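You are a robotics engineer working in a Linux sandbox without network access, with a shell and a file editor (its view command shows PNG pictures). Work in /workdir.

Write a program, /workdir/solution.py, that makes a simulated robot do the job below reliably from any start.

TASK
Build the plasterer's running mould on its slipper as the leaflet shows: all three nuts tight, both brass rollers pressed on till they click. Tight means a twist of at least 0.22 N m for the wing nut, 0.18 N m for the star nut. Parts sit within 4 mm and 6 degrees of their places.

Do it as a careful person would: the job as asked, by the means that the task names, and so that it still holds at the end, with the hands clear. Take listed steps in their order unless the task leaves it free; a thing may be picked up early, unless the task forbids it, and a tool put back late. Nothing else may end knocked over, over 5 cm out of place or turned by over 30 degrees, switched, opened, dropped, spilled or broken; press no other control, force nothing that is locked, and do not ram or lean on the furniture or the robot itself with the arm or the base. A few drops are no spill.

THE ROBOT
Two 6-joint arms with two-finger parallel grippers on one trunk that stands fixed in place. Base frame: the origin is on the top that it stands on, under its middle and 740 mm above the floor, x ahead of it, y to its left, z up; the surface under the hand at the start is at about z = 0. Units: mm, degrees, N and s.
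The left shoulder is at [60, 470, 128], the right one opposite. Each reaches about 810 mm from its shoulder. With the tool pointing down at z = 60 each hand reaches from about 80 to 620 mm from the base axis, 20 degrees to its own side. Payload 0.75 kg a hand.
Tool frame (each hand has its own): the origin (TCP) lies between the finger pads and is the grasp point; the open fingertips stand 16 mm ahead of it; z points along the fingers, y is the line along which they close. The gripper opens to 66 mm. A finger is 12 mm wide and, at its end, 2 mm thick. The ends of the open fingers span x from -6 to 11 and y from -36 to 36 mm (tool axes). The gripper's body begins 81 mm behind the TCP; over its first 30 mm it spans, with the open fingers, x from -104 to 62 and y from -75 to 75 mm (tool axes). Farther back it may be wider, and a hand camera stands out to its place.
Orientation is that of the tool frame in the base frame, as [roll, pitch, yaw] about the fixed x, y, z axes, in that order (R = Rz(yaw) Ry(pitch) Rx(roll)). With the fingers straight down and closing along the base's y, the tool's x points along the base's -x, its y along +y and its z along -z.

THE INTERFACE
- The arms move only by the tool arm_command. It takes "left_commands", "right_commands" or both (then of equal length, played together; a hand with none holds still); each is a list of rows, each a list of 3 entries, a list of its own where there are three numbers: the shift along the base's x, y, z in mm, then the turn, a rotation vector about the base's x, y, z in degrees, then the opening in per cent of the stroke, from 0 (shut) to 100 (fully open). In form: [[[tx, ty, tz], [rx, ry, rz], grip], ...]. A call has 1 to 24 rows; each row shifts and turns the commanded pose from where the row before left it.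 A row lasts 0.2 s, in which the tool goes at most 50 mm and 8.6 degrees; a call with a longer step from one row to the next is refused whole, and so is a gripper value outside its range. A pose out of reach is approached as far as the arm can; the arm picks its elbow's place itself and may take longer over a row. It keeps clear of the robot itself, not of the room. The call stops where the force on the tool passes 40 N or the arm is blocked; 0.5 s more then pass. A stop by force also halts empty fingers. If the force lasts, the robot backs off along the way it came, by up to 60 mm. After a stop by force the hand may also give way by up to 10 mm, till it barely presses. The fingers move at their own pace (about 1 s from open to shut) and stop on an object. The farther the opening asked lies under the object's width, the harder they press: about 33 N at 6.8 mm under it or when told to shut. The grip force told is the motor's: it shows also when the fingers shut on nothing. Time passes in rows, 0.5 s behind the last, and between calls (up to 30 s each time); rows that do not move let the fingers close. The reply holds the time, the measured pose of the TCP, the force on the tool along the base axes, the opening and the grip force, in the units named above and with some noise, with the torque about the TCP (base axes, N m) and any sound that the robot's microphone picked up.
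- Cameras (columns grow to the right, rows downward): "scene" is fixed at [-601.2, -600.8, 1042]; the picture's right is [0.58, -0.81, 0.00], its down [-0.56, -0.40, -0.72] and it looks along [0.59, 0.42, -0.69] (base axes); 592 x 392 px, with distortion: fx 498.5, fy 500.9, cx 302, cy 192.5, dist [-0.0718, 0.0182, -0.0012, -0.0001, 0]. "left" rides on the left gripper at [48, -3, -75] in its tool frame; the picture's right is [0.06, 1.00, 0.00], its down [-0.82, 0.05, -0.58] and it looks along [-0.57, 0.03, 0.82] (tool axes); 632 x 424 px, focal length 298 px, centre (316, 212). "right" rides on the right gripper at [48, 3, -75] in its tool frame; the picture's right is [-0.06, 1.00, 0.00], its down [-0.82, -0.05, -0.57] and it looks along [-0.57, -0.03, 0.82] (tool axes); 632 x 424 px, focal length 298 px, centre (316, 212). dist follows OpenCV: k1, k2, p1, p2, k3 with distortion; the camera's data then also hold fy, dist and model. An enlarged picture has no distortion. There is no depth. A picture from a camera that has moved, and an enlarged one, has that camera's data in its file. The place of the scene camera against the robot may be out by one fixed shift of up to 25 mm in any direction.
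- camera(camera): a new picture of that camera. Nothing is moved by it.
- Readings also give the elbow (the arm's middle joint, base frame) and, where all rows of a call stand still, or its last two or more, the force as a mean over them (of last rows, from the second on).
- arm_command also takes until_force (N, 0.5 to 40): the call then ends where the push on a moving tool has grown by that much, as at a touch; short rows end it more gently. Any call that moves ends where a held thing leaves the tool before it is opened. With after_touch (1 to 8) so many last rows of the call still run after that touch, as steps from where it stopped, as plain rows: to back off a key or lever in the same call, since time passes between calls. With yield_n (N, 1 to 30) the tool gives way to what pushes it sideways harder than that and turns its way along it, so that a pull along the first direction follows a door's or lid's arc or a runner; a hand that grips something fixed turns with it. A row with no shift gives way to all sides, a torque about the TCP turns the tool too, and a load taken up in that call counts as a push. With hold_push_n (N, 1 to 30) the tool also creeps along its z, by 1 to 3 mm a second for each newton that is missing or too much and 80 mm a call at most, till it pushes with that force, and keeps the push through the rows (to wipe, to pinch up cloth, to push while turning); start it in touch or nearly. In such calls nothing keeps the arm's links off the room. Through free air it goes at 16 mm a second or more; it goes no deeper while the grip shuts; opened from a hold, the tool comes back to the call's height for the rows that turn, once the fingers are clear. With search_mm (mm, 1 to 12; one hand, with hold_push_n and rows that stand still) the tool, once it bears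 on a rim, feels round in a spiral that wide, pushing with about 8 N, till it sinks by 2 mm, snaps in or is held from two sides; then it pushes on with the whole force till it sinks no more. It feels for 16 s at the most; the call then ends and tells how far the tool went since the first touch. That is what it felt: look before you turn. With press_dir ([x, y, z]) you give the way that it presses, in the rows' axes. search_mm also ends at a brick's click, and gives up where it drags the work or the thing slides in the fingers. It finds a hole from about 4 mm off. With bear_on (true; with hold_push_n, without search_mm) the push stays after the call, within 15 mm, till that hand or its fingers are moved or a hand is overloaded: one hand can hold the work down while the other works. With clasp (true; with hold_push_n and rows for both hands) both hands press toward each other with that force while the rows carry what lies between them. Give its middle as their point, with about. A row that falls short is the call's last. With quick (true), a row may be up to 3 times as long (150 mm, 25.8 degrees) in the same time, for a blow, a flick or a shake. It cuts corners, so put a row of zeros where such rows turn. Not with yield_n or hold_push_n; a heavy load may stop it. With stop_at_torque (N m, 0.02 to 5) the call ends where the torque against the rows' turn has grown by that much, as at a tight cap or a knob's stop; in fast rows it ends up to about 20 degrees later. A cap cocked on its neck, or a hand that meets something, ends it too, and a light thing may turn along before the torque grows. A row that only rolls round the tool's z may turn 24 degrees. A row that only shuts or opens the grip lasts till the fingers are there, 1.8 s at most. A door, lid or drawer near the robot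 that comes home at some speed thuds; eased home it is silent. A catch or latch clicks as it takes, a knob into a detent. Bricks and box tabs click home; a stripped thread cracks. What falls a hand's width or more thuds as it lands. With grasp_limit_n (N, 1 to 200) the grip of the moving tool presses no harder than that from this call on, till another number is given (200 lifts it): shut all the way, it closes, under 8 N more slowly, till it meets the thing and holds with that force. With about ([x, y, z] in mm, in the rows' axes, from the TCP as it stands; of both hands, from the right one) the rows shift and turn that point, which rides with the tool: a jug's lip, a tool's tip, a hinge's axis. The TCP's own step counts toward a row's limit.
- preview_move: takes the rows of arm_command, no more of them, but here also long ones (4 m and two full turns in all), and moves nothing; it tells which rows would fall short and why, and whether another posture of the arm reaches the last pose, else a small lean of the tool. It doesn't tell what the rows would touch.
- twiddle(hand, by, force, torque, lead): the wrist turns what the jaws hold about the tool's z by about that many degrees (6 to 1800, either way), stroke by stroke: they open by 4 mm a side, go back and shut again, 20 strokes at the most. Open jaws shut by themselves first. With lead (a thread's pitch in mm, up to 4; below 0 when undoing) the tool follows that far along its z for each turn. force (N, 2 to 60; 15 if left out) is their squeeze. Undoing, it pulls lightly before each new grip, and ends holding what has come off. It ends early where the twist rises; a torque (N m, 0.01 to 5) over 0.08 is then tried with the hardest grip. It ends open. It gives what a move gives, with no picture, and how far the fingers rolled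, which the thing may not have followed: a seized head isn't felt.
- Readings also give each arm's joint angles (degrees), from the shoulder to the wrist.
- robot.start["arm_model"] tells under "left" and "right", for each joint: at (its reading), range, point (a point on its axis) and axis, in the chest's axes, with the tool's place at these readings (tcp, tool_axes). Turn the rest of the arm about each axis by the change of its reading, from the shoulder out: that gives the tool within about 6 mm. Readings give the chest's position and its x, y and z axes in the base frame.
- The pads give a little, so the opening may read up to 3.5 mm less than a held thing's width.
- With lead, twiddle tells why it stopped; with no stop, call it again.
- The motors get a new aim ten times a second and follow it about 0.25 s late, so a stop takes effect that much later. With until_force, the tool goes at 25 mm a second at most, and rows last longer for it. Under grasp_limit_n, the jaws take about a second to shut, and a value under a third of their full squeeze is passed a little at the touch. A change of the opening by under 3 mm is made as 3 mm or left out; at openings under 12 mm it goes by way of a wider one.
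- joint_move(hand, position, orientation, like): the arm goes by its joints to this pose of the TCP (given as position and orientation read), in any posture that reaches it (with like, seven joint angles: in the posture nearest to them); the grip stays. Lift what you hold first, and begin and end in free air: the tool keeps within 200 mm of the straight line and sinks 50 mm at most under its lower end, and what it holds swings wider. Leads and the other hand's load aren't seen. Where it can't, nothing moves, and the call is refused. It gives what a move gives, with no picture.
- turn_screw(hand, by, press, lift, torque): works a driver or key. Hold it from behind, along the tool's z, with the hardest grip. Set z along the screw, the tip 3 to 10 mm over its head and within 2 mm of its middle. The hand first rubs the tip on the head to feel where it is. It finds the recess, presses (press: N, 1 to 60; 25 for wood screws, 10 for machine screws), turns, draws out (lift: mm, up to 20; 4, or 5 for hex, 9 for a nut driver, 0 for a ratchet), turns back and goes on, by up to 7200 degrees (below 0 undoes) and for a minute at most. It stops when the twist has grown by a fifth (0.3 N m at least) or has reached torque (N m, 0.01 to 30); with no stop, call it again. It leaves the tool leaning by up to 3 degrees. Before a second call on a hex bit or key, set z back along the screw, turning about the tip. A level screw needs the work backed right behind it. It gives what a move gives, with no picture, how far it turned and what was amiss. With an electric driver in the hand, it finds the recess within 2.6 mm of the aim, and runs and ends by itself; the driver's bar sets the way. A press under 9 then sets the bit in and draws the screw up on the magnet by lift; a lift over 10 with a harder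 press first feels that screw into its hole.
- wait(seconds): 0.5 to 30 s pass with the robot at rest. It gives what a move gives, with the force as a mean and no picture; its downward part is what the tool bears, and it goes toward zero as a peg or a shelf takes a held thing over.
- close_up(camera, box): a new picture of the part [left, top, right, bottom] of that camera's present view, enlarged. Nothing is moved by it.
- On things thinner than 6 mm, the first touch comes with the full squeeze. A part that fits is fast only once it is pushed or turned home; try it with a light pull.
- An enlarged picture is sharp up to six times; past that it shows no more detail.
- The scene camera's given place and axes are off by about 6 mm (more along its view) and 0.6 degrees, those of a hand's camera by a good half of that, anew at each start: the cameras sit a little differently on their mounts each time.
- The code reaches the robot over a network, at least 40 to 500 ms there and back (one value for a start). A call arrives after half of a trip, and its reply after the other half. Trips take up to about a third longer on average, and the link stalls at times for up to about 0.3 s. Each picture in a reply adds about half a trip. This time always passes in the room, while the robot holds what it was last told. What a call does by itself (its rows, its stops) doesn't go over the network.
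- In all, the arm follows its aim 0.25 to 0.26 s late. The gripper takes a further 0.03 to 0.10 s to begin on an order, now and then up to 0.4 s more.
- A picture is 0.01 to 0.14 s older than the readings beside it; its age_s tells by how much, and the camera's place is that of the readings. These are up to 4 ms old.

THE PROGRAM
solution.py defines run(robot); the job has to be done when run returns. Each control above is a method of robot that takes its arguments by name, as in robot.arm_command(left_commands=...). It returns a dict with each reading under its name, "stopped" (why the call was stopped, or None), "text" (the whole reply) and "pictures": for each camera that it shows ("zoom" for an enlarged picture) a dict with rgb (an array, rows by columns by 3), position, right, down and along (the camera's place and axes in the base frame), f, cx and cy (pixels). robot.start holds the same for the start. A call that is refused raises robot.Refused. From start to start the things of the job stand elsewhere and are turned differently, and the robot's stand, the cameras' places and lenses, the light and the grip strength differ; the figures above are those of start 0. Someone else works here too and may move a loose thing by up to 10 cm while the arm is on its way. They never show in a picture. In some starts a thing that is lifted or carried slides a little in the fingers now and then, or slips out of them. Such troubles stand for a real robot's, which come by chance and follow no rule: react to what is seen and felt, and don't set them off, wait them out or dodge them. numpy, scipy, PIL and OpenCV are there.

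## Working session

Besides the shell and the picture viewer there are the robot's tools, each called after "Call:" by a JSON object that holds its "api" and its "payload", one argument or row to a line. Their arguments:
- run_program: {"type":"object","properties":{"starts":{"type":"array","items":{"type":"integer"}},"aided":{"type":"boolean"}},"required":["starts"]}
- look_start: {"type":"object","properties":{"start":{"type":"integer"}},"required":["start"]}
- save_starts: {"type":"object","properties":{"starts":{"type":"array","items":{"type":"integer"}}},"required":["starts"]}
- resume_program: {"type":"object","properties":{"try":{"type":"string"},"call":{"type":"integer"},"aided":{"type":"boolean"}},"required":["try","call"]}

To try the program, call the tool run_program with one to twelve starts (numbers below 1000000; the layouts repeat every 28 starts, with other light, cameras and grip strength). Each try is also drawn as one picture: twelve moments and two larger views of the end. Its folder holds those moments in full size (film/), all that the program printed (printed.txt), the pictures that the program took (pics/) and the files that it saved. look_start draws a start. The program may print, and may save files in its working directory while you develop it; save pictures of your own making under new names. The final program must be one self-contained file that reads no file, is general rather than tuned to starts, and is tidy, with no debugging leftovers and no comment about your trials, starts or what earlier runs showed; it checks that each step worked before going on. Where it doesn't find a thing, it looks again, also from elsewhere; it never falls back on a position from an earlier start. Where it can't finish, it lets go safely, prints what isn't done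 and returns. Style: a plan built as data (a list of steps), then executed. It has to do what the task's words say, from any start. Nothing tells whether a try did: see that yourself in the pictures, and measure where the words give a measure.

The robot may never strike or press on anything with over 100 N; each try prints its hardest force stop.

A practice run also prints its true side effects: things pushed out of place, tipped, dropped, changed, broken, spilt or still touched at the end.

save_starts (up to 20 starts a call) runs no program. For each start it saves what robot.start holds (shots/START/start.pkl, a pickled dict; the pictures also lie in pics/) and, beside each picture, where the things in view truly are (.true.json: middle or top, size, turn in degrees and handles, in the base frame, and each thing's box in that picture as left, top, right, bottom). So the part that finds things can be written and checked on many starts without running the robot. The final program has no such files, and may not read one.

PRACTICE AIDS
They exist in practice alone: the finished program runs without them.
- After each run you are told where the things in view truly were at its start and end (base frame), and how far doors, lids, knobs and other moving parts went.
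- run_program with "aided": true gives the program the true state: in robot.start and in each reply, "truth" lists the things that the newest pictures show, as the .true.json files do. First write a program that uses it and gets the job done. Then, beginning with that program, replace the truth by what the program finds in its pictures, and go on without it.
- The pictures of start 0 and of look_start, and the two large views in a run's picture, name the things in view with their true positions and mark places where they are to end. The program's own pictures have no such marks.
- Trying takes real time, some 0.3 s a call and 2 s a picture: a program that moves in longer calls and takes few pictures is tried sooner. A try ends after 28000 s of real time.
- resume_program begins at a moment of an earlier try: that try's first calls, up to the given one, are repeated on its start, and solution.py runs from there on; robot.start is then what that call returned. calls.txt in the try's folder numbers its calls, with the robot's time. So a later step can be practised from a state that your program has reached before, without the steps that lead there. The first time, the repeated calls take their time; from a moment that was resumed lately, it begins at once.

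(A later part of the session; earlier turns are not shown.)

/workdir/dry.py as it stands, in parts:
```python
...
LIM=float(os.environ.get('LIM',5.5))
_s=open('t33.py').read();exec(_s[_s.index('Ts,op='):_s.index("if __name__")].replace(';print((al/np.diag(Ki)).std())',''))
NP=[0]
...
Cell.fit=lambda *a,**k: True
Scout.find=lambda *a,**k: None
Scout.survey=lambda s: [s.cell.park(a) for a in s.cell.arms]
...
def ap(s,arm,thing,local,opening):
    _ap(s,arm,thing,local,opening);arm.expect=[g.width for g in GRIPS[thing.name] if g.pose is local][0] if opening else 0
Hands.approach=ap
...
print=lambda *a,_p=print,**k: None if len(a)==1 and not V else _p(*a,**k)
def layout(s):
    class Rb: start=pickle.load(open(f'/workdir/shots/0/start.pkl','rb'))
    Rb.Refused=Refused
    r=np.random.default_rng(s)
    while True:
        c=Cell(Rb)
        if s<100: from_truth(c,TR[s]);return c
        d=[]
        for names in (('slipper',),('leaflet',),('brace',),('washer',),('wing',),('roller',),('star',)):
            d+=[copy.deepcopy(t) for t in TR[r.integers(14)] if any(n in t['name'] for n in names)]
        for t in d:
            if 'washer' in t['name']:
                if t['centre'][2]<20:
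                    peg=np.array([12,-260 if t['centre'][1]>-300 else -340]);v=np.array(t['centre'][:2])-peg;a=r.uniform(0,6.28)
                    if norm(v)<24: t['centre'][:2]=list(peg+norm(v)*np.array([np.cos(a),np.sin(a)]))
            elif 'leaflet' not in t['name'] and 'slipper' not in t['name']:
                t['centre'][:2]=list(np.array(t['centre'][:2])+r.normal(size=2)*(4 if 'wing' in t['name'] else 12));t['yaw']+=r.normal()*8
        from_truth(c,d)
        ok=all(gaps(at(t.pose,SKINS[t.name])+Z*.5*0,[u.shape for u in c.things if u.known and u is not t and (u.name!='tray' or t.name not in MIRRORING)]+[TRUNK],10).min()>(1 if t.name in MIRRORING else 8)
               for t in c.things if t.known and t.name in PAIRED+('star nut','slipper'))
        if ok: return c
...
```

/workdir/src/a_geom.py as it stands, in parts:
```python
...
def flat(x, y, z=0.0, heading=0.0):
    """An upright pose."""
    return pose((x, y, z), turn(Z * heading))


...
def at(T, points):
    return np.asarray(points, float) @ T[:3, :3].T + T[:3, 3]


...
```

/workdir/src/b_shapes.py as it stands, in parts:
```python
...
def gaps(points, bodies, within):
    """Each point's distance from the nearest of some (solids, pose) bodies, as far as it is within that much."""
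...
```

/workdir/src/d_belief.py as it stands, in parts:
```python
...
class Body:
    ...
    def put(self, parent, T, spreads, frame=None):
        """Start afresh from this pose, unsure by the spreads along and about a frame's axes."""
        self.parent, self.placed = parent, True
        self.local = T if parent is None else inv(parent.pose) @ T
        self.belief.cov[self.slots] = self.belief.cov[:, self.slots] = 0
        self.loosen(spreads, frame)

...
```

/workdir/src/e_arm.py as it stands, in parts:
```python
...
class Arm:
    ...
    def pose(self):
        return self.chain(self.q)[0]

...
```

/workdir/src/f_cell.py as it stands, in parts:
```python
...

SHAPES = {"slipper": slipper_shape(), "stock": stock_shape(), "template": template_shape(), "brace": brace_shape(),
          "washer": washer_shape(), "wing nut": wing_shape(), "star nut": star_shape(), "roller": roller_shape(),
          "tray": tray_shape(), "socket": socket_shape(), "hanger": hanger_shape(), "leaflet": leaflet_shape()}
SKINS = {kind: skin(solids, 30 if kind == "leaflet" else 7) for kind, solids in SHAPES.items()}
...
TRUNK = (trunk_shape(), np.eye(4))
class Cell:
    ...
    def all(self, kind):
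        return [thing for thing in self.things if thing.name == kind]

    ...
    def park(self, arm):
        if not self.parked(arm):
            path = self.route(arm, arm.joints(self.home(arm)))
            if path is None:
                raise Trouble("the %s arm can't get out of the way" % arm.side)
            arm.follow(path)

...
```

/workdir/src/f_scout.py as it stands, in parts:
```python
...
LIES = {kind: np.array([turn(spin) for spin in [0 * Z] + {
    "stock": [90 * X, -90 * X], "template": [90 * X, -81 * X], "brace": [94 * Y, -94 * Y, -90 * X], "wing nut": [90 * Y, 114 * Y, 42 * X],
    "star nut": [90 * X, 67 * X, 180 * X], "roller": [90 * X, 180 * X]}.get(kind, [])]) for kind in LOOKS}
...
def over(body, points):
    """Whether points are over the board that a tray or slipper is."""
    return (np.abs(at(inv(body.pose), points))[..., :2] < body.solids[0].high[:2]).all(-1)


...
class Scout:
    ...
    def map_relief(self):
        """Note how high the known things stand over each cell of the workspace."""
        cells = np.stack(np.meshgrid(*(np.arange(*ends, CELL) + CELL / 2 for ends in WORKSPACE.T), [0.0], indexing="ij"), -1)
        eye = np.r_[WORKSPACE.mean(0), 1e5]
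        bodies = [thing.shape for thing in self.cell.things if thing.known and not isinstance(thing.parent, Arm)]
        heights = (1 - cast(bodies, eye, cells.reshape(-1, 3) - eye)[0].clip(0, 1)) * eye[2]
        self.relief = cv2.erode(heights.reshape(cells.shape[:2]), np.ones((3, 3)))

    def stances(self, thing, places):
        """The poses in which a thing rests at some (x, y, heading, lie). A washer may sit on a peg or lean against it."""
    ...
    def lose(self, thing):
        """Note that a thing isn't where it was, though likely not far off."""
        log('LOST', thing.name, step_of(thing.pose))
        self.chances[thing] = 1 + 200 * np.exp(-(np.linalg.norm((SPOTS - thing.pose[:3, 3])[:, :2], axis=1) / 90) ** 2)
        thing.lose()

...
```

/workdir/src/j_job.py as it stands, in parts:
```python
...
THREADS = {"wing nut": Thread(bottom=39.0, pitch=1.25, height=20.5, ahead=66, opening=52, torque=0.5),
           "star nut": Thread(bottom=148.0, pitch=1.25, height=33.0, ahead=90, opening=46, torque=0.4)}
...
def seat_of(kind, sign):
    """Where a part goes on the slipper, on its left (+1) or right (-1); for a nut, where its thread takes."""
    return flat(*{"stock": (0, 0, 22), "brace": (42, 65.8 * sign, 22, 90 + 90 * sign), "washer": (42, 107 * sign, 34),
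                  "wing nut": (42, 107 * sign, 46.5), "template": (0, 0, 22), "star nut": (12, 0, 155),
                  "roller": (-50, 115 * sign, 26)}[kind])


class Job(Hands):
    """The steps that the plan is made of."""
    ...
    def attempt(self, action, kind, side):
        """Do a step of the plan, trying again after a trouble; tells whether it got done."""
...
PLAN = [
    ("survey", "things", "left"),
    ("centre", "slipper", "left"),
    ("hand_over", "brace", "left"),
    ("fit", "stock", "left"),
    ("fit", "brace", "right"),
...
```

```bash
cd /workdir; sed -i 's/arm.expect=\[g.width for g in GRIPS\[thing.name\] if g.pose is local\]\[0\]/arm.expect=[g.width for g in GRIPS[thing.name]+RIGHTING.get(thing.name,[]) if g.pose is local][0]/; s/^Scout.find=lambda \*a,\*\*k: None/Scout.find=lambda s,*a,**k: [setattr(t,"placed",True) for t in s.cell.things if t.upset]/' dry.py
cat > dry2.py <<'E'
# dry2.py kind n seed: fallen parts
src=open('dry.py').read();exec(src[:src.rindex("if __name__")])
kind={'wing':'wing nut','star':'star nut'}.get(sys.argv[1],sys.argv[1])
for s in range(int(sys.argv[3]),int(sys.argv[3])+int(sys.argv[2])):
    NP[0]=0;OUT=[];t0=time.time();c=layout(s%14);J=Job(c);r=np.random.default_rng(s);J.slipper.put(None,flat(208,-3),np.zeros(6))
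    for a in c.arms: c.park(a)
    steps=[p for p in PLAN if p[0]=='fit'];n=r.choice([k for k,p in enumerate(steps) if p[1]==kind])
    for _,k,side in steps[:n]:
        t=[t for t in c.all(k) if t not in J.fitted.values()][0];sg=1 if side=='left' else -1;T=seat_of(k,sg)
        if k in THREADS: T[2,3]=THREADS[k].bottom
        t.put(J.slipper,J.slipper.pose@T,np.zeros(6));J.fitted[k,sg]=t
    left=[t for t in c.all(kind) if t not in J.fitted.values()];t=left[0];t.upset=True;t.lose()
    for u in left[1:]: u.placed=False
    J.scout.map_relief()
    lo,hi={'stock':((130,-30),(300,260)),'template':((40,0),(300,330)),'brace':((170,-300),(340,150)),'wing nut':((60,-280),(320,100)),'star nut':((20,-20),(320,300)),'roller':((20,-120),(320,300))}[kind]
    while True:
        pl=np.r_[r.uniform(lo,hi),r.uniform(-180,180),r.integers(1,len(LIES[kind]))];T=J.scout.stances(t,pl[None])[0];low=at(T,SKINS[kind])[:,2].min()
        bodies=[b.shape for b in c.things if b.known]+[TRUNK]
        if gaps(at(T,SKINS[kind])+Z,bodies,1).min()>0 and (low<1 or abs(low-22)<1 and over(J.slipper,at(T,SKINS[kind].mean(0)))): break
    t.put(None,T,np.zeros(6));ok=False
    try: ok=J.attempt(*steps[n])
    except Exception: OUT.append(traceback.format_exc())
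    print(s,kind,steps[n][2][0],pl.round(),'z%d'%low,'%.0fs'%(time.time()-t0),'OK' if ok else 'FAIL',' '.join(OUT)[:400],flush=True)
E
(for k in stock template brace; do python3 dry2.py $k 10 0; done > a.log 2>&1 &); for k in wing star roller; do timeout 190 python3 dry2.py $k 10 0; done; cat a.log
```

```text
0 wing nut l [ 130. -264. -174.    2.] z0 59s OK [r wing>272,-247,7 4.8] [r wing>250,-3,146 6.8] wing 2.7
1 wing nut r [ 307. -225.  162.    2.] z0 44s OK [r wing>302,-248,7 2.7] wing 6.8
0 star nut l [ 211.   66. -165.    1.] z21 4s OK star 8.7
0 stock l [ 181.   93. -170.    2.] z21 4s OK [r stoc>215,195,22 6.4] stoc 2.4
1 stock l [221.  66. 104.   2.] z21 4s FAIL !!the left hand can't get at the stock !!the left hand can't get at the stock !!the left hand can't get at the stock !!the left hand can't get at the stock !!the left hand can't get at the stock !!the left hand can't get at the stock !!the left hand can't get at the stock !!the left hand can't get at the stock !!the left hand can't get at the stock !!the left hand can't get at the stock
2 stock l [155.  31. -21.   2.] z21 4s OK [l stoc>215,195,22 6.8] stoc 2.4
3 stock l [ 139.   77. -149.    2.] z21 2s OK [l stoc>215,195,22 8.0] stoc 2.4
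4 stock l [189.  35.   8.   2.] z21 7s OK [l stoc>402,257,9 5.7] [l stoc>215,195,22 6.5] stoc 2.4
5 stock l [141.  26.  64.   1.] z21 2s OK stoc 6.9
6 stock l [298. 153.  63.   1.] z0 3s OK stoc 6.7
7 stock l [177.  44. -20.   1.] z21 5s OK [l stoc>402,257,9 2.9] stoc 8.3
8 stock l [296. 148. -88.   2.] z0 3s OK [l stoc>215,195,22 6.0] stoc 2.4
9 stock l [226. 177. 178.   2.] z21 3s OK [r stoc>215,195,22 9.2] stoc 2.4
0 template l [299. 313. -14.   2.] z0 10s OK [l temp>175,315,14 7.1] temp 2.7
1 template l [262. 284. 136.   1.] z0 5s OK temp 7.6
2 template l [ 51. 291.  21.   1.] z0 9s FAIL [l star>289,290,0 4.1] [l roll>349,230,0 4.3] !!the left hand can't get at the template !!the left hand can't get at the template !!the left hand can't get at the template !!the left hand can't get at the template !!the left hand can't get at the template !!the left hand can't get at the template !!the left hand can't get at the template !!the left hand can't get at the template !!the left hand ca
3 template l [ 48. 233. -45.   1.] z0 12s FAIL [l star>289,290,0 3.4] [l roll>349,260,0 2.4] !!the left hand can't get at the template !!the left hand can't get at the template !!the left hand can't get at the template !!the left hand can't get at the template !!the left hand can't get at the template !!the left hand can't get at the template !!the left hand can't get at the template !!the left hand can't get at the template !!the left hand ca
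4 template l [284. 192. -84.   2.] z0 6s OK [l temp>175,315,14 7.1] temp 2.7
5 template l [273. 279. -39.   2.] z0 7s OK [l temp>175,315,14 6.0] temp 2.7
6 template l [ 57. 286. 118.   2.] z0 17s FAIL [l star>289,290,0 8.1] !!the left hand can't get at the template !!the left hand can't get at the template !!the left hand can't get at the template !!the left hand can't get at the template !!the left hand can't get at the template !!the left hand can't get at the template !!the left hand can't get at the template !!the left hand can't get at the template !!the left hand can't get at the template
7 template l [204. 170.  -1.   1.] z21 2s FAIL !!the left hand can't get at the template !!the left hand can't get at the template !!the left hand can't get at the template !!the left hand can't get at the template !!the left hand can't get at the template !!the left hand can't get at the template !!the left hand can't get at the template !!the left hand can't get at the template !!the left hand can't get at the template !!the left hand can't 
8 template l [  75.  109. -145.    1.] z0 2s FAIL !!the left hand can't get at the template !!the left hand can't get at the template !!the left hand can't get at the template !!the left hand can't get at the template !!the left hand can't get at the template !!the left hand can't get at the template !!the left hand can't get at the template !!the left hand can't get at the template !!the left hand can't get at the template !!the left hand can't 
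9 template l [296. 259. -66.   2.] z0 7s OK [l temp>175,315,14 6.0] temp 2.7
0 brace l [ 216. -282. -174.    2.] z0 12s OK [r brac>260,-260,0 7.3] [r brac>198,73,22 3.2] brac 2.6
1 brace r [ 223. -110.  118.    1.] z21 13s FAIL !!the right hand can't get at the brace !!the right hand can't get at the brace !!the right hand can't get at the brace !!the right hand can't get at the brace !!the right hand can't get at the brace !!the right hand can't get at the brace !!the right hand can't get at the brace !!the right hand can't get at the brace !!the right hand can't get at the brace !!the right hand can't get at the brace
2 brace l [ 272.   28. -112.    3.] z0 9s OK [l brac>388,267,56 3.5] brac 6.9
3 brace l [ 288. -168. -179.    1.] z0 17s OK [r brac>260,-260,0 7.7] [r brac>198,73,22 4.2] brac 2.8
4 brace l [233. 136. 154.   3.] z21 3s OK [l brac>388,267,56 2.5] brac 7.1
5 brace l [ 314. -123.   -3.    3.] z0 13s OK [r brac>290,-227,55 2.5] [r brac>260,-260,0 6.1] [r brac>198,73,22 3.5] brac 2.6
6 brace r [ 286. -245. -161.    1.] z0 4s OK [r brac>290,-260,0 7.8] brac 2.6
7 brace l [323.  49. -99.   2.] z0 14s FAIL !!the left hand can't get at the brace !!the left hand can't get at the brace !!the left hand can't get at the brace !!the left hand can't get at the brace !!the left hand can't get at the brace !!the left hand can't get at the brace !!the left hand can't get at the brace !!the left hand can't get at the brace !!the left hand can't get at the brace !!the left hand can't get at the brace
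8 brace l [ 214. -217. -110.    3.] z0 13s OK [r brac>290,-260,0 5.8] [r brac>198,73,22 4.2] brac 2.8
9 brace r [219. -29. 100.   3.] z21 14s FAIL !!the right hand can't get at the brace !!the right hand can't get at the brace !!the right hand can't get at the brace !!the right hand can't get at the brace !!the right hand can't get at the brace !!the right hand can't get at the brace !!the right hand can't get at the brace !!the right hand can't get at the brace !!the right hand can't get at the brace !!the right hand can't get at the brace
```

```bash
cd /workdir && wc -l src/*.py && cat mk.sh && cat src/g_hands.py
```

```text
   141 src/a_geom.py
   207 src/b_shapes.py
   224 src/c_sight.py
    96 src/d_belief.py
   224 src/e_arm.py
   250 src/f_cell.py
   360 src/f_scout.py
   470 src/g_hands.py
   391 src/j_job.py
  2363 total
#!/bin/bash
# mk.sh [extra files]: build solution.py from the parts
cd /workdir; cat src/*.py "$@" > solution.py; python3 -m py_compile solution.py && python3 -m pyflakes solution.py 2>/dev/null | head


# ---------------------------------------------------------------- grips

Grip = namedtuple("Grip", "cost pose held width play")
Move = namedtuple("Move", "cost grip opening")
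# A part starts to go onto its pin or into its hole at the height of entry, with the point that is its mouth.
WayOn = namedtuple("WayOn", "entry mouth near_enough")
NUDGED = (3, 3, 0.3, 0.3, 0.3, 4)
FAIR, FLANGE = 10.0, 123.5


def slid(thing):
    """How far a thing may slide and turn in the fingers: mostly down, and about the line through the pads."""
    return (1.2, 0.7, 5, 6, 6, 6) if thing.name in SYMMETRY else (1.2, 0.7, 5, 1, 6, 1)


def pinch(point, heading, lean, roll=0.0):
    """The tool's pose with the ends of its pads on both sides of a point."""
    axes = downward(heading, lean) @ turn(X * roll)
    return pose(point - axes @ PADS, axes)


def cornered(height, lean):
    """Where the pads have to be for the lowest corner of the fingertips to be at this height."""
    return Z * (height + 5 * np.sqrt(2) * np.cos(np.radians(abs(lean) - 45)))


def grips(point, width, headings, leans, cost=0.0, skews=(0,), rolls=(0,), stays=0.0, shy=0.0):
    """Grips at a point, or with the fingertips' corner at a height; the pads stay shy of it by so much.
    Closing turns the thing by their skew, and by their roll but for a share that stays."""
    def spot(heading, lean):
        back = turn(Z * heading) @ X * np.sign(lean) * shy
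        return back + (cornered(point, lean) if np.isscalar(point) else point)

    return [Grip(cost + (lean / 35) ** 2 + abs(skew) / 20 + abs(roll) / 8, pinch(spot(heading, lean), heading + skew, lean, roll),
                 pinch(spot(heading, lean), heading, lean, stays * roll), width, np.array([0, 0, 0, abs(roll), 0, abs(skew)]) / 2)
            for lean in leans for heading in headings for skew in skews for roll in rolls]


ALL_ROUND, LEANS, STEEP, TILTS = range(0, 360, 10), range(-56, 57, 4), range(-56, 57, 8), (-22, -11, 11, 22)
SLANTED, STRETCHED = np.outer((1, -1), range(28, 57, 4)).ravel(), np.outer((1, -1), np.arange(44, 63, 1.5)).ravel()
ACROSS = [90 + side + off for side in (0, 180) for off in range(-30, 31, 10)]
GRIPS = {kind: sorted(ways, key=first) for kind, ways in {
    "slipper": grips((41.7, 0, 17), 32.6, (90, 270), range(-12, 13, 6)),
    "stock": grips((14, 0, 106), 18, (0, 180), range(-28, 29, 7)),
    "template": grips((-42.5, -10.75, 137), 2.5, (0, 180), range(-28, 29, 7)),
    "brace": grips((0, 23, 54), 15.8, (90, 270), range(-42, 43, 7)),
    "washer": grips(0.4, 21.5, ALL_ROUND, LEANS) + grips(1.6, 21.5, ALL_ROUND, LEANS, 0.3)
    + grips((0, 0, 5.6), 21.5, ALL_ROUND, SLANTED, 0.5, rolls=range(-24, 25, 8), stays=0.8)
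    + grips((0, 0, 5.6), 21.5, ALL_ROUND, SLANTED, 1.5, rolls=(-32, 32), stays=0.8),
    "wing nut": grips(2.0, 15, ACROSS, LEANS) + grips(3.0, 15, ACROSS, STEEP, rolls=TILTS) + grips((0, 0, 16), 41, (0, 180), LEANS, 0.5)
    + [grip for y in (-15.5, 15.5) for grip in grips((0, y, 17), 3.6, (90, 270), STEEP, 1.5, (-40, -20, 0, 20, 40), (-15, 0, 15))],
    "star nut": grips((0, 0, 22.5), 30, range(30, 360, 60), LEANS, 0, (-20, -10, 0, 10, 20))
    + grips((0, 0, 22.5), 31, ALL_ROUND, STEEP, 1.0, rolls=(0,) + TILTS) + grips(19.0, 31, ALL_ROUND, STRETCHED, 1.5)
    + grips((0, 0, 24), 31, ALL_ROUND, (-28, -20, -14, -8, 8, 14, 20, 28), 4.0, rolls=(-30, -16, -10, -5, 5, 10, 16, 30), shy=6),
    "roller": grips(4.0, 24, ALL_ROUND, LEANS) + grips((0, 0, 12), 24, ALL_ROUND, STEEP, rolls=TILTS)
    + grips(10.0, 24, ALL_ROUND, STRETCHED, 1.0) + grips(12.0, 23, ALL_ROUND, STRETCHED, 8.0, shy=9),
}.items()}
FINE_SKINS = {kind: skin(SHAPES[kind], 2.5) for kind in SYMMETRY}


def righting(kind, *jaws):
    """Grips from all sides that fingers can get to, for jaws of (point, width, headings, cost)."""
    def free(grip):
        points = at(grip.pose, np.vstack([finger_skin(min(grip.width + 7, OPEN)), HAND_SKIN]))
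        return kind in SYMMETRY or gaps(points, [(SHAPES[kind], np.eye(4))], 1).min() > 0.5

    return [grip._replace(cost=cost) for point, width, headings, cost in jaws
            for grip in grips(point, width, headings, np.arange(-150, 151, 7.5)) if free(grip)]


ALONG_X, ALONG_Y = (90, 270), (0, 180)
RIGHTING = {kind: righting(kind, *jaws) for kind, jaws in {
    "stock": [((26.5, 0, 58), 57.5, ALONG_X, 0.3), ((26.5, 0, 62), 57, ALONG_X, 0), ((12, 0, 133), 6, ALONG_X, 3)],
    "template": [((11, 2, 125), 30, ALONG_X, 0), ((-42.5, -10.75, 138), 25, ALONG_X, 0)],
    "brace": [((0, 49.25, 22), 13.5, ALONG_Y, 0), ((0, 23, 54), 15.8, ALONG_X, 0)],
    "wing nut": [((x, 0, 16), 41, ALONG_Y, abs(x) / 4) for x in (-3.5, -2, 0, 2, 3.5)] + [((0, 0, 7), 15, ACROSS, 0)]
    + [((0, y, 17), 3.6, ALONG_X, 1.5) for y in (-15.5, 15.5)],
    "star nut": [((0, 0, 21), 31, range(0, 360, 15), 0)],
    "roller": [((0, 0, 9), 24, range(0, 360, 15), 0)],
}.items()}


def slant(axes):
    """How ill it suits the fingers to point and close along these axes (any number of sets) as they take or let go."""
    lean, roll = np.degrees(np.arccos(np.clip(-axes[..., 2, 2], -1, 1))), np.degrees(np.abs(axes[..., 2, 1]))
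    return np.where((lean < 63) & (roll < 25), (lean / 35) ** 2 + roll / 8, np.inf)


def fallen(kind, T):
    return kind in RIGHTING and tilt_of(T) > 20


def grips_between(kind, start, goals):
    """The grips by which to take a thing from a pose to one of some goals, the best first."""
    if not (fallen(kind, start) or fallen(kind, goals[0])):
        return GRIPS[kind]
    ends = np.array(goals)
    rated = [grip._replace(cost=grip.cost + slant(start @ grip.pose) + slant(ends @ grip.held).min()) for grip in RIGHTING[kind]]
    return sorted((grip for grip in rated if grip.cost < np.inf), key=first)


def laid(kind, spot, axes):
    """The pose in which a thing with these axes rests on a spot of the bench."""
    points = SKINS[kind] @ axes.T
    return pose(spot[:3, 3] - np.r_[(points.min(0) + points.max(0))[:2] / 2, points[:, 2].min()], axes)


def way_up(arm, T):
    """The shift for each mm of height by which a hand comes to a pose and leaves it. Near its own shoulder, it follows its lean."""
    axis, side = T[:3, 2] / T[2, 2], unit(T[:3, 1] * (1, 1, 0))
    return Z if arm.spare(arm.joints(T), OPEN) > 25 else axis - side * (axis @ side)


def span(arm, kind, start, grip):
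    """The opening at which the fingers just clear a thing in a pose as they come down to a grip."""
    if kind not in FINE_SKINS:
        return grip.width + 1
    T = start @ grip.pose
    points = at(start, FINE_SKINS[kind]) - np.multiply.outer((0, 6, 12), way_up(arm, T))[:, None]
    x, y, z = (at(inv(T), np.vstack(points)) - FINGERTIPS).T
    return 2 * (np.abs(y) + 0.1 * z)[(z < 1) & (np.abs(x) < 5.5 - 0.28 * z)].max(initial=grip.width / 2)


def overhang(T, opening, level):
    """How far a tool pose has to rise for the fingers, and by more the hand, to stay above a level."""
    return max(level + 0.3 - at(T, finger_skin(opening))[:, 2].min(), level + 5.5 - at(T, HAND_SKIN)[:, 2].min(), 0.0)


def remembered(method):
    """Has a method of an arm, a tool pose and further values keep its answers till the hands' memo is cleared."""
    def lookup(self, arm, T, *rest):
        key = (method, arm, np.round(T * 20).astype(int).tobytes(), rest)
        if key not in self.memo:
            self.memo[key] = method(self, arm, T, *rest)
        return self.memo[key]
    return lookup


# ---------------------------------------------------------------- taking and putting

class Hands:
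    """Taking things and putting them somewhere."""

    def __init__(self, cell):
        self.cell, self.failures, self.memo = cell, [], {}

    def footing(self, thing, T):
        """The level that the fingers have to stay above for a thing in this pose."""
        tray, level = self.cell.one("tray"), at(T, SKINS[thing.name])[:, 2].min()
        if thing.name == "template" and not fallen(thing.name, T):
            level += FLANGE
        if over(tray, T[:3, 3]):
            return tray.solids[0].high[2]
        return round(level + 1.2 * (level > 100), 1) if level > 4 else 0.0

    def obstacles(self, thing, level):
        """All but a thing itself that stands higher than a level."""
        if (thing, level) not in self.memo:
            bodies = [body.shape for body in self.cell.things if body.known and body is not thing] + [TRUNK]
            kept = [([solid for solid in solids if at(T, solid.corners)[:, 2].max() > level + 2], T) for solids, T in bodies]
            self.memo[thing, level] = [body for body in kept if body[0]]
        return self.memo[thing, level]

    @remembered
    def strain(self, arm, T):
        """How ill a tool pose suits an arm; infinite where it is out of reach. Poses like those that failed count as ill."""
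        q = arm.joints(T)
        if joint_room(q) < 0.4 or joint_room(arm.joints(moved(T, way_up(arm, T) * 30))) < 0.2:
            return np.inf
        failed = sum(3 * np.exp(-(norm(step_of(inv(F) @ T)) / 18) ** 2) for F in self.failures)
        return failed + 1.0 / joint_room(q) + 0.3 * (q[3] / 60) ** 2 + (max(50 - q[2], 0) / 30) ** 2 + 0.2 * (q[5] / 170) ** 2

    @remembered
    def crowding(self, arm, T, opening, thing, level):
        """How narrow it is for the hand to come down to a pose at a thing; infinite if it can't."""
        obstacles, above = self.obstacles(thing, level), at(T, HAND_SKIN)[:, 2].min() - level
        if overhang(T, opening, level) > 0.6 or arm.spare(arm.joints(T), opening) < -9:
            return np.inf
        if gaps(at(T, finger_skin(opening)), obstacles, 1).min() < 0.7:
            return np.inf
        path = [arm.joints(moved(T, shift)) for shift in np.outer((0, 6, 15, 30), way_up(arm, T))]
        fingers, rest, _ = self.cell.room(arm, path, obstacles, opening, within=16, floor=-16)
        return 3 / fingers + 12 / rest + (max(12 - above, 0) / 4) ** 2 if fingers > 0.7 and rest > 4 else np.inf

    @remembered
    def hindrance(self, arm, T, opening):
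        """How near the robot's own check comes to keeping the hand from a pose; infinite if it does."""
        if arm.spare(arm.joints(T), opening) > 25:
            return 0.0
        if abs(arm.opening - opening) > 5:
            arm.set_grip(opening)
        inwards = T[:3, 1] * np.sign(T[:3, 1] @ (arm.shoulder - T[:3, 3]))
        T = moved(T, inwards * (opening - arm.opening) / 2)
        for rise, margin, cost in ((0, 1, np.inf), (22, 3, np.inf), (0, 3, 6.0), (0, 5.5, 2.5), (0, 8, 0.8)):
            if not self.cell.reaches(arm, moved(T, way_up(arm, T) * rise), margin):
                return cost
        return 0.0

    def ending(self, arm, T, width, thing, level):
        """How ill it suits to let go of a thing at this tool pose, or as much higher as the fingers need."""
        cost = self.strain(arm, T)
        rise = overhang(T, width + 8, level) if cost < np.inf else np.inf
        if rise > (8 if level else 15) or arm.spare(arm.joints(T), width + 8) < 16:
            return np.inf
        return cost + rise / 4 + self.crowding(arm, moved(T, Z * rise), width + 8, thing, level)

    def best_move(self, arm, thing, start, goals, bound=np.inf):
        """The best way for an arm to take a thing from a pose to one of the goals at less than a cost, or None."""
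        here, there, best = self.footing(thing, start), self.footing(thing, goals[0]), None
        in_reach = all(norm(T[:3, 3] - arm.shoulder) < 800 for T in (start, goals[0]))
        for grip in grips_between(thing.name, start, goals) if in_reach else ():
            if grip.cost + 2.2 >= bound:
                break
            T, ways = start @ grip.pose, []
            cost = grip.cost + self.strain(arm, T)
            for slack in (4, 8, 13) if cost + 2.1 < bound else ():
                opening = min(span(arm, thing.name, start, grip) + slack, OPEN)
                crowding = self.crowding(arm, T, opening, thing, here)
                if crowding == np.inf:
                    break
                ways.append(Move(cost + 4 / slack + crowding, grip, opening))
            if ways and min(way.cost for way in ways) + 0.9 < bound:
                more = min(self.ending(arm, goal @ grip.held, grip.width, thing, there) for goal in goals)
                for way in ways:
                    hindrance = self.hindrance(arm, T, way.opening) if way.cost + more < bound else 0.0
                    if way.cost + more + hindrance < bound:
                        best = way._replace(cost=way.cost + more + hindrance)
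                        bound = best.cost
                    if hindrance > 0:
                        break
        return best

    def choose(self, arm, things, goals, limit=np.inf):
        """The best way within a limit of cost to take one of the things to one of the goals: (thing, move) or None."""
        best = None
        for thing in sorted(things, key=lambda thing: -thing.pose[0, 3]):
            move = self.best_move(arm, thing, thing.pose, goals, limit)
            if move:
                best, limit = (thing, move), move.cost
        return best

    def watch(self, arm, thing, *others):
        """Look at a thing, first in the whole view with all round it and then enlarged."""
        cell, self.memo = self.cell, {}
        slacks = {thing: slid(thing) if thing is arm.load else NUDGED}
        seen = cell.look(arm, [*others, thing], slacks=slacks)[thing]
        points = at(thing.pose, SKINS[thing.name])
        if cell.frame(arm, points) is not None:
            seen = cell.look(arm, [thing], points, slacks)[thing]
        return seen

    def confirm(self, arm, thing, *others):
        """Make sure that a thing is about where it should be, if need be from other sides."""
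        for attempt in range(3):
            if self.watch(arm, thing, *others):
                return
            here = unit(thing.pose[:3, 3] - arm.camera.pose[:3, 3])
            if attempt == 2 or not self.cell.go_and_see(arm, at(thing.pose, SKINS[thing.name][::20]), 170, liking=lambda ray: -ray @ here):
                raise Trouble("the %s isn't where it should be" % thing.name, thing)

    def approach(self, arm, thing, local, opening):
        """Bring the hand to 2 mm above a tool pose in a thing's frame, looking at the thing on the way."""
        cell, way = self.cell, way_up(arm, thing.pose @ local)
        hover = max(at(thing.pose, SKINS[thing.name])[:, 2].max() + 14 - at(thing.pose @ local, PADS)[2], 25)
        self.failures.append(thing.pose @ local)
        arm.set_grip(opening or 18)
        cell.travel(arm, moved(thing.pose @ local, way * hover))
        arm.pause()
        seen = self.watch(arm, thing, *cell.landmarks(thing))
        if not seen:
            raise Trouble("the %s isn't where it was" % thing.name, thing)
        if not opening:
            arm.set_grip(0)
        if self.crowding(arm, thing.pose @ local, max(opening - 4, 0), thing, self.footing(thing, thing.pose)) == np.inf:
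            raise Trouble("there is too little room at the %s" % thing.name)
        arm.settle(moved(thing.pose @ local, way * (hover - 4)), 1.5)
        arm.line(moved(thing.pose @ local, way * 4))
        cell.look(arm, [thing], at(thing.pose, SKINS[thing.name]))
        arm.settle(moved(thing.pose @ local, way * 2), 1.0, tries=3)

    def take(self, arm, thing, move):
        grip = move.grip
        self.cell.park(self.cell.other(arm))
        self.approach(arm, thing, grip.pose, move.opening)
        arm.line(thing.pose @ grip.pose, free=False)
        off = step_of(inv(arm.pose) @ thing.pose @ grip.pose)
        log('   off', off, arm.short)
        if abs(off[1]) > (move.opening - span(arm, thing.name, thing.pose, grip)) / 2 + 1 or norm(off[:3]) > (3.5 if thing.name == "washer" else 6):
            raise Trouble("the fingers don't get round the %s" % thing.name)
        thing.upset = thing.name != "slipper"
        arm.set_grip(0)
        if not max(grip.width - 4.5, 0.3 * grip.width) < arm.opening < grip.width + 4.5:
            raise Trouble("the fingers missed the %s" % thing.name, thing)
        self.failures.pop()
        held = arm.pose @ nudge(off * (1, 0, 1, 0, 1, 0)) @ inv(grip.held)
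        thing.put(arm, held, grip.play + (0.8, 0.4, 0.8, 1, 1.2, 2), arm.pose @ pose(PADS))
        thing.loosen((0, 0, 0, 0, 0, 6 * (thing.name in SYMMETRY)))
        arm.load, arm.clamp = thing, arm.opening

    @staticmethod
    def lift(arm, height, plumb=8.0):
        """Rise by a height, the first of it straight up."""
        start, way = arm.pose, way_up(arm, arm.pose)
        if way is not Z:
            arm.line(moved(start, Z * plumb))
        arm.line(moved(start, Z * plumb + way * (height - plumb)))

    def grab(self, arm, thing, move):
        """Take a thing, lift it clear, and see how it lies in the fingers."""
        self.take(arm, thing, move)
        self.lift(arm, *{"stock": (40, 25), "template": (25, 20)}.get(thing.name, [30]))
        seen = self.watch(arm, thing)
        log('in hand', thing.name, seen, arm.opening, step_of(inv(move.grip.held) @ inv(thing.local)))

    @staticmethod
    def tool_for(arm, T):
        """The tool's pose that brings its load to this pose."""
        return T @ inv(arm.load.local)

    def cramped(self, arm, goal):
        """Whether the hand can't bring its load to a goal, as that now lies in the fingers."""
        T, level = self.tool_for(arm, goal), self.footing(arm.load, goal)
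        rise = overhang(T, arm.clamp + 8, level)
        q = arm.joints(moved(T, Z * rise))
        fingers, rest, _ = self.cell.room(arm, [q], self.obstacles(arm.load, level), arm.clamp + 4, within=8, floor=-2)
        return rise > (11 if level else 19) or joint_room(q) < -0.2 or fingers < -0.5 or rest < 3

    def landing(self, arm, goals):
        """The goal that suits the load best as it lies in the hand."""
        def cost(goal):
            T = self.tool_for(arm, goal)
            return min(self.ending(arm, T, arm.clamp, arm.load, self.footing(arm.load, goal)), 50) + min(self.strain(arm, T), 50) / 100

        self.memo = {}
        for goal in sorted(goals, key=cost):
            if not self.cramped(arm, goal):
                return goal
        raise Trouble("there is no room to put the %s down" % arm.load.name)

    def let_go(self, arm, parent, T, spreads):
        """Open the fingers, note the load as resting in that pose, and rise clear of it."""
        thing, arm.load = arm.load, None
        arm.set_grip(min(arm.opening + 9, OPEN))
        thing.put(parent, T, spreads, pose(T[:3, 3]))
        rising = at(arm.pose, finger_skin(arm.opening)) + np.multiply.outer(range(0, 100, 6), Z)[:, None]
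        if thing.name not in SYMMETRY and gaps(np.vstack(rising), [thing.shape], 1).min() < -1.5:
            arm.line(arm.pose @ pose(-Z * 50))
        tips = at(arm.pose, finger_skin(arm.opening))[:, 2].min()
        self.lift(arm, max(at(T, SKINS[thing.name])[:, 2].max() + 16 - tips, 20))

    def lower(self, arm, goal, entry):
        """Let the load down in short, light steps; gives how far above the goal it stopped."""
        thing = arm.load
        for step in (4, 4, 6, 7, 7, 7, 7, 7):
            before = thing.pose[2, 3] - goal[2, 3]
            arm.line(self.tool_for(arm, moved(goal, Z * max(min(before, entry) - step, -1.5))), 6, free=False)
            height = thing.pose[2, 3] - goal[2, 3]
            log('   lower', step_of(inv(goal) @ thing.pose))
            if height < 0.7 or before - height < 1.0:
                break
        return height

    def sighting(self, arm, T, target):
        """A tool pose near this one from which the hand's camera sees some points past its load."""
        cell, thing = self.cell, arm.load
        obstacles, load = cell.around(arm, thing), at(thing.local, SKINS[thing.name])
        rated = []
        for heading in range(0, 360, 30):
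            for far in (0, 12, 24):
                near = moved(T, turn(Z * heading) @ X * far)
                eye, q = at(near, arm.camera.local[:3, 3]), arm.joints(near)
                depth = cast(obstacles + [(arm.fingers.solids, near), (thing.solids, near @ thing.local)], eye, unit(target - eye))[0]
                hidden = (depth < np.linalg.norm(target - eye, axis=1) - 6).mean()
                if joint_room(q) > 0.5:
                    rated.append((hidden + far / 100, len(rated), near, q))
        for _, _, near, q in sorted(rated):
            if cell.room(arm, [q], obstacles, load=load).min() > 7:
                return near
        return T

    def put(self, arm, parent, goals, way_on=WayOn(0.0, (0, 0, 0), 3.5)):
        """Bring the load to one of the goals, on a thing or on the bench, and let go of it there; gives its pose on that."""
        cell, thing, (entry, mouth, near_enough) = self.cell, arm.load, way_on
        local = self.landing(arm, goals) if parent is None else inv(parent.pose) @ self.landing(arm, goals)

        def goal(height=0.0):
            return moved(local if parent is None else parent.pose @ local, Z * height)

        def ring():
            return at(goal(entry), np.array(mouth) + [(x, y, 0) for x in (-7, 0, 7) for y in (-7, 0, 7)])

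        def look(things, enlarged=True):
            points = np.vstack([at(thing.pose, SKINS[thing.name]), ring()]) if enlarged else None
            seen, self.memo = cell.look(arm, things, points, {thing: slid(thing), parent: NUDGED}), {}
            if self.cramped(arm, goal()):
                raise Trouble("the %s lies badly in the fingers" % thing.name)
            return seen

        near = [body for body in cell.things if parent is not None and (
            body is parent or body.parent is parent and norm(body.pose[:3, 3] - goal()[:3, 3]) < 150)]
        rise = overhang(self.tool_for(arm, goal()), arm.clamp + 8, self.footing(thing, goal()))
        entry = max(entry, rise)
        cell.travel(arm, self.sighting(arm, self.tool_for(arm, goal(entry + 15)), ring()))
        arm.pause()
        seen = [look(near + [thing], enlarged) for enlarged in (False, True)]
        if near and not any(result[body] for result in seen for body in near):
            raise Trouble("the %s isn't where it was" % parent.name, parent)
        arm.line(self.tool_for(arm, goal(entry + 7)))
        for deeper in (0, 0, 1.7, -1.7, 3.4, -3.4):
            look([thing] + near)
            aside = deeper * unit((thing.pose - arm.camera.pose)[:3, 3] * (1, 1, 0))
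            arm.settle(self.tool_for(arm, moved(goal(entry + 3), aside)), 0.6 if entry > rise else 1.0, at(thing.local, mouth))
            log('   aligned', deeper, step_of(inv(goal()) @ thing.pose))
            if self.lower(arm, moved(goal(rise), aside), entry - rise) < near_enough:
                self.let_go(arm, parent, goal(), (0.4, 0.4, 1.5, 0.5, 0.5, 1.5) if entry > rise else (1, 1, 0.1, 0.1, 0.1, 2))
                return local
            arm.line(self.tool_for(arm, goal(entry + 5)))
            thing.loosen(np.multiply(slid(thing), 0.3), arm.pivot())
        raise Trouble("the %s doesn't go on" % thing.name)

    @staticmethod
    def creep(arm, T):
        """Go to a pose in short steps that sink little, so as to press only lightly on what the fingers rest on."""
        sink = 2.5
        for left in range(int(norm((T - arm.pose)[:3, 3]) / 3.5) + 1, 0, -1):
            step = blend(arm.pose, T, 1 / left)
            reply = arm.line(moved(step, Z * max(arm.pose[2, 3] - sink - step[2, 3], 0)), 5, free=False)
            sink = np.interp(reply[arm.side + "_force"][2], (4, 12), (2.5, -1))

    def drag(self, arm, washer, goals):
        """Draw a washer that can't be pinched into the open, with a corner of the shut fingertips in its hole."""
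        level, hole = self.footing(washer, washer.pose), at(washer.pose, Z * 5)
        obstacles = self.obstacles(washer, level)
        start = np.r_[hole[:2], level + 2.5]
        if hole[2] > level + 13:
            return False

        def gap(a, b):
            return gaps(np.linspace(a, b, 15), obstacles, 40).min()

        rays = [turn(Z * heading) @ X for heading in range(0, 360, 15)]
        turns = [start + ray * far for ray in rays for far in (7, 14, 24) if gap(start, start + ray * far) > min(gap(start, start), 11.5) - 0.3]
        ways = [(via, via + ray * far) for via in turns if gap(via, via) > 12 for ray in rays[::2] for far in (10, 25, 40)]
        ways = [(via, end) for via, end in ways if gap(via, end) > 12
                and all(self.footing(washer, pose(end * (1, 1, 0) + 11 * ray)) == level for ray in rays[::6])]
        ways.sort(key=lambda way: (norm(way[0] - start) + norm(way[1] - way[0])) / 6 - min(gap(way[1], way[1]), 32) - way[1][0] / 8)
        tried = []
        for via, end in ways:
            if len(tried) < 8 and all(norm(end - other) > 10 for other in tried):
                tried.append(end)
                move = self.best_move(arm, washer, pose(end - Z * 2.5), goals, FAIR)
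                points = [hole - Z * 3, start + unit(via - start) * 6 - Z * 0.5, via - Z * 0.5, end - Z * 0.5]
                rated = [(sum(self.strain(arm, T) + self.crowding(arm, T, 0, washer, level) for T in path) + 4 * grip.cost, k, path)
                         for k, grip in enumerate(grips(0, 0, ALL_ROUND, (-52, -45, -38, 38, 45, 52)) * bool(move))
                         for path in [[pose(point) @ grip.pose for point in points]]]
                for cost, _, path in sorted(rated)[:12]:
                    if cost < np.inf and all(self.hindrance(arm, T, 0) < np.inf for T in path):
                        log('drag', start, via, end, cost, move.cost)
                        self.cell.park(self.cell.other(arm))
                        self.approach(arm, washer, inv(washer.pose) @ moved(path[0], Z * 2), 0)
                        shift = at(washer.pose, Z * 5) - hole
                        for T in path:
                            self.creep(arm, moved(T, shift * (1, 1, 0)))
                        self.lift(arm, 30)
                        washer.put(None, pose(end - Z * 2.5 + shift * (1, 1, 0)), (2, 2, 0.1, 0.1, 0.1, 2))
                        self.confirm(arm, washer, *self.cell.landmarks(washer))
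                        return True
        return False
```

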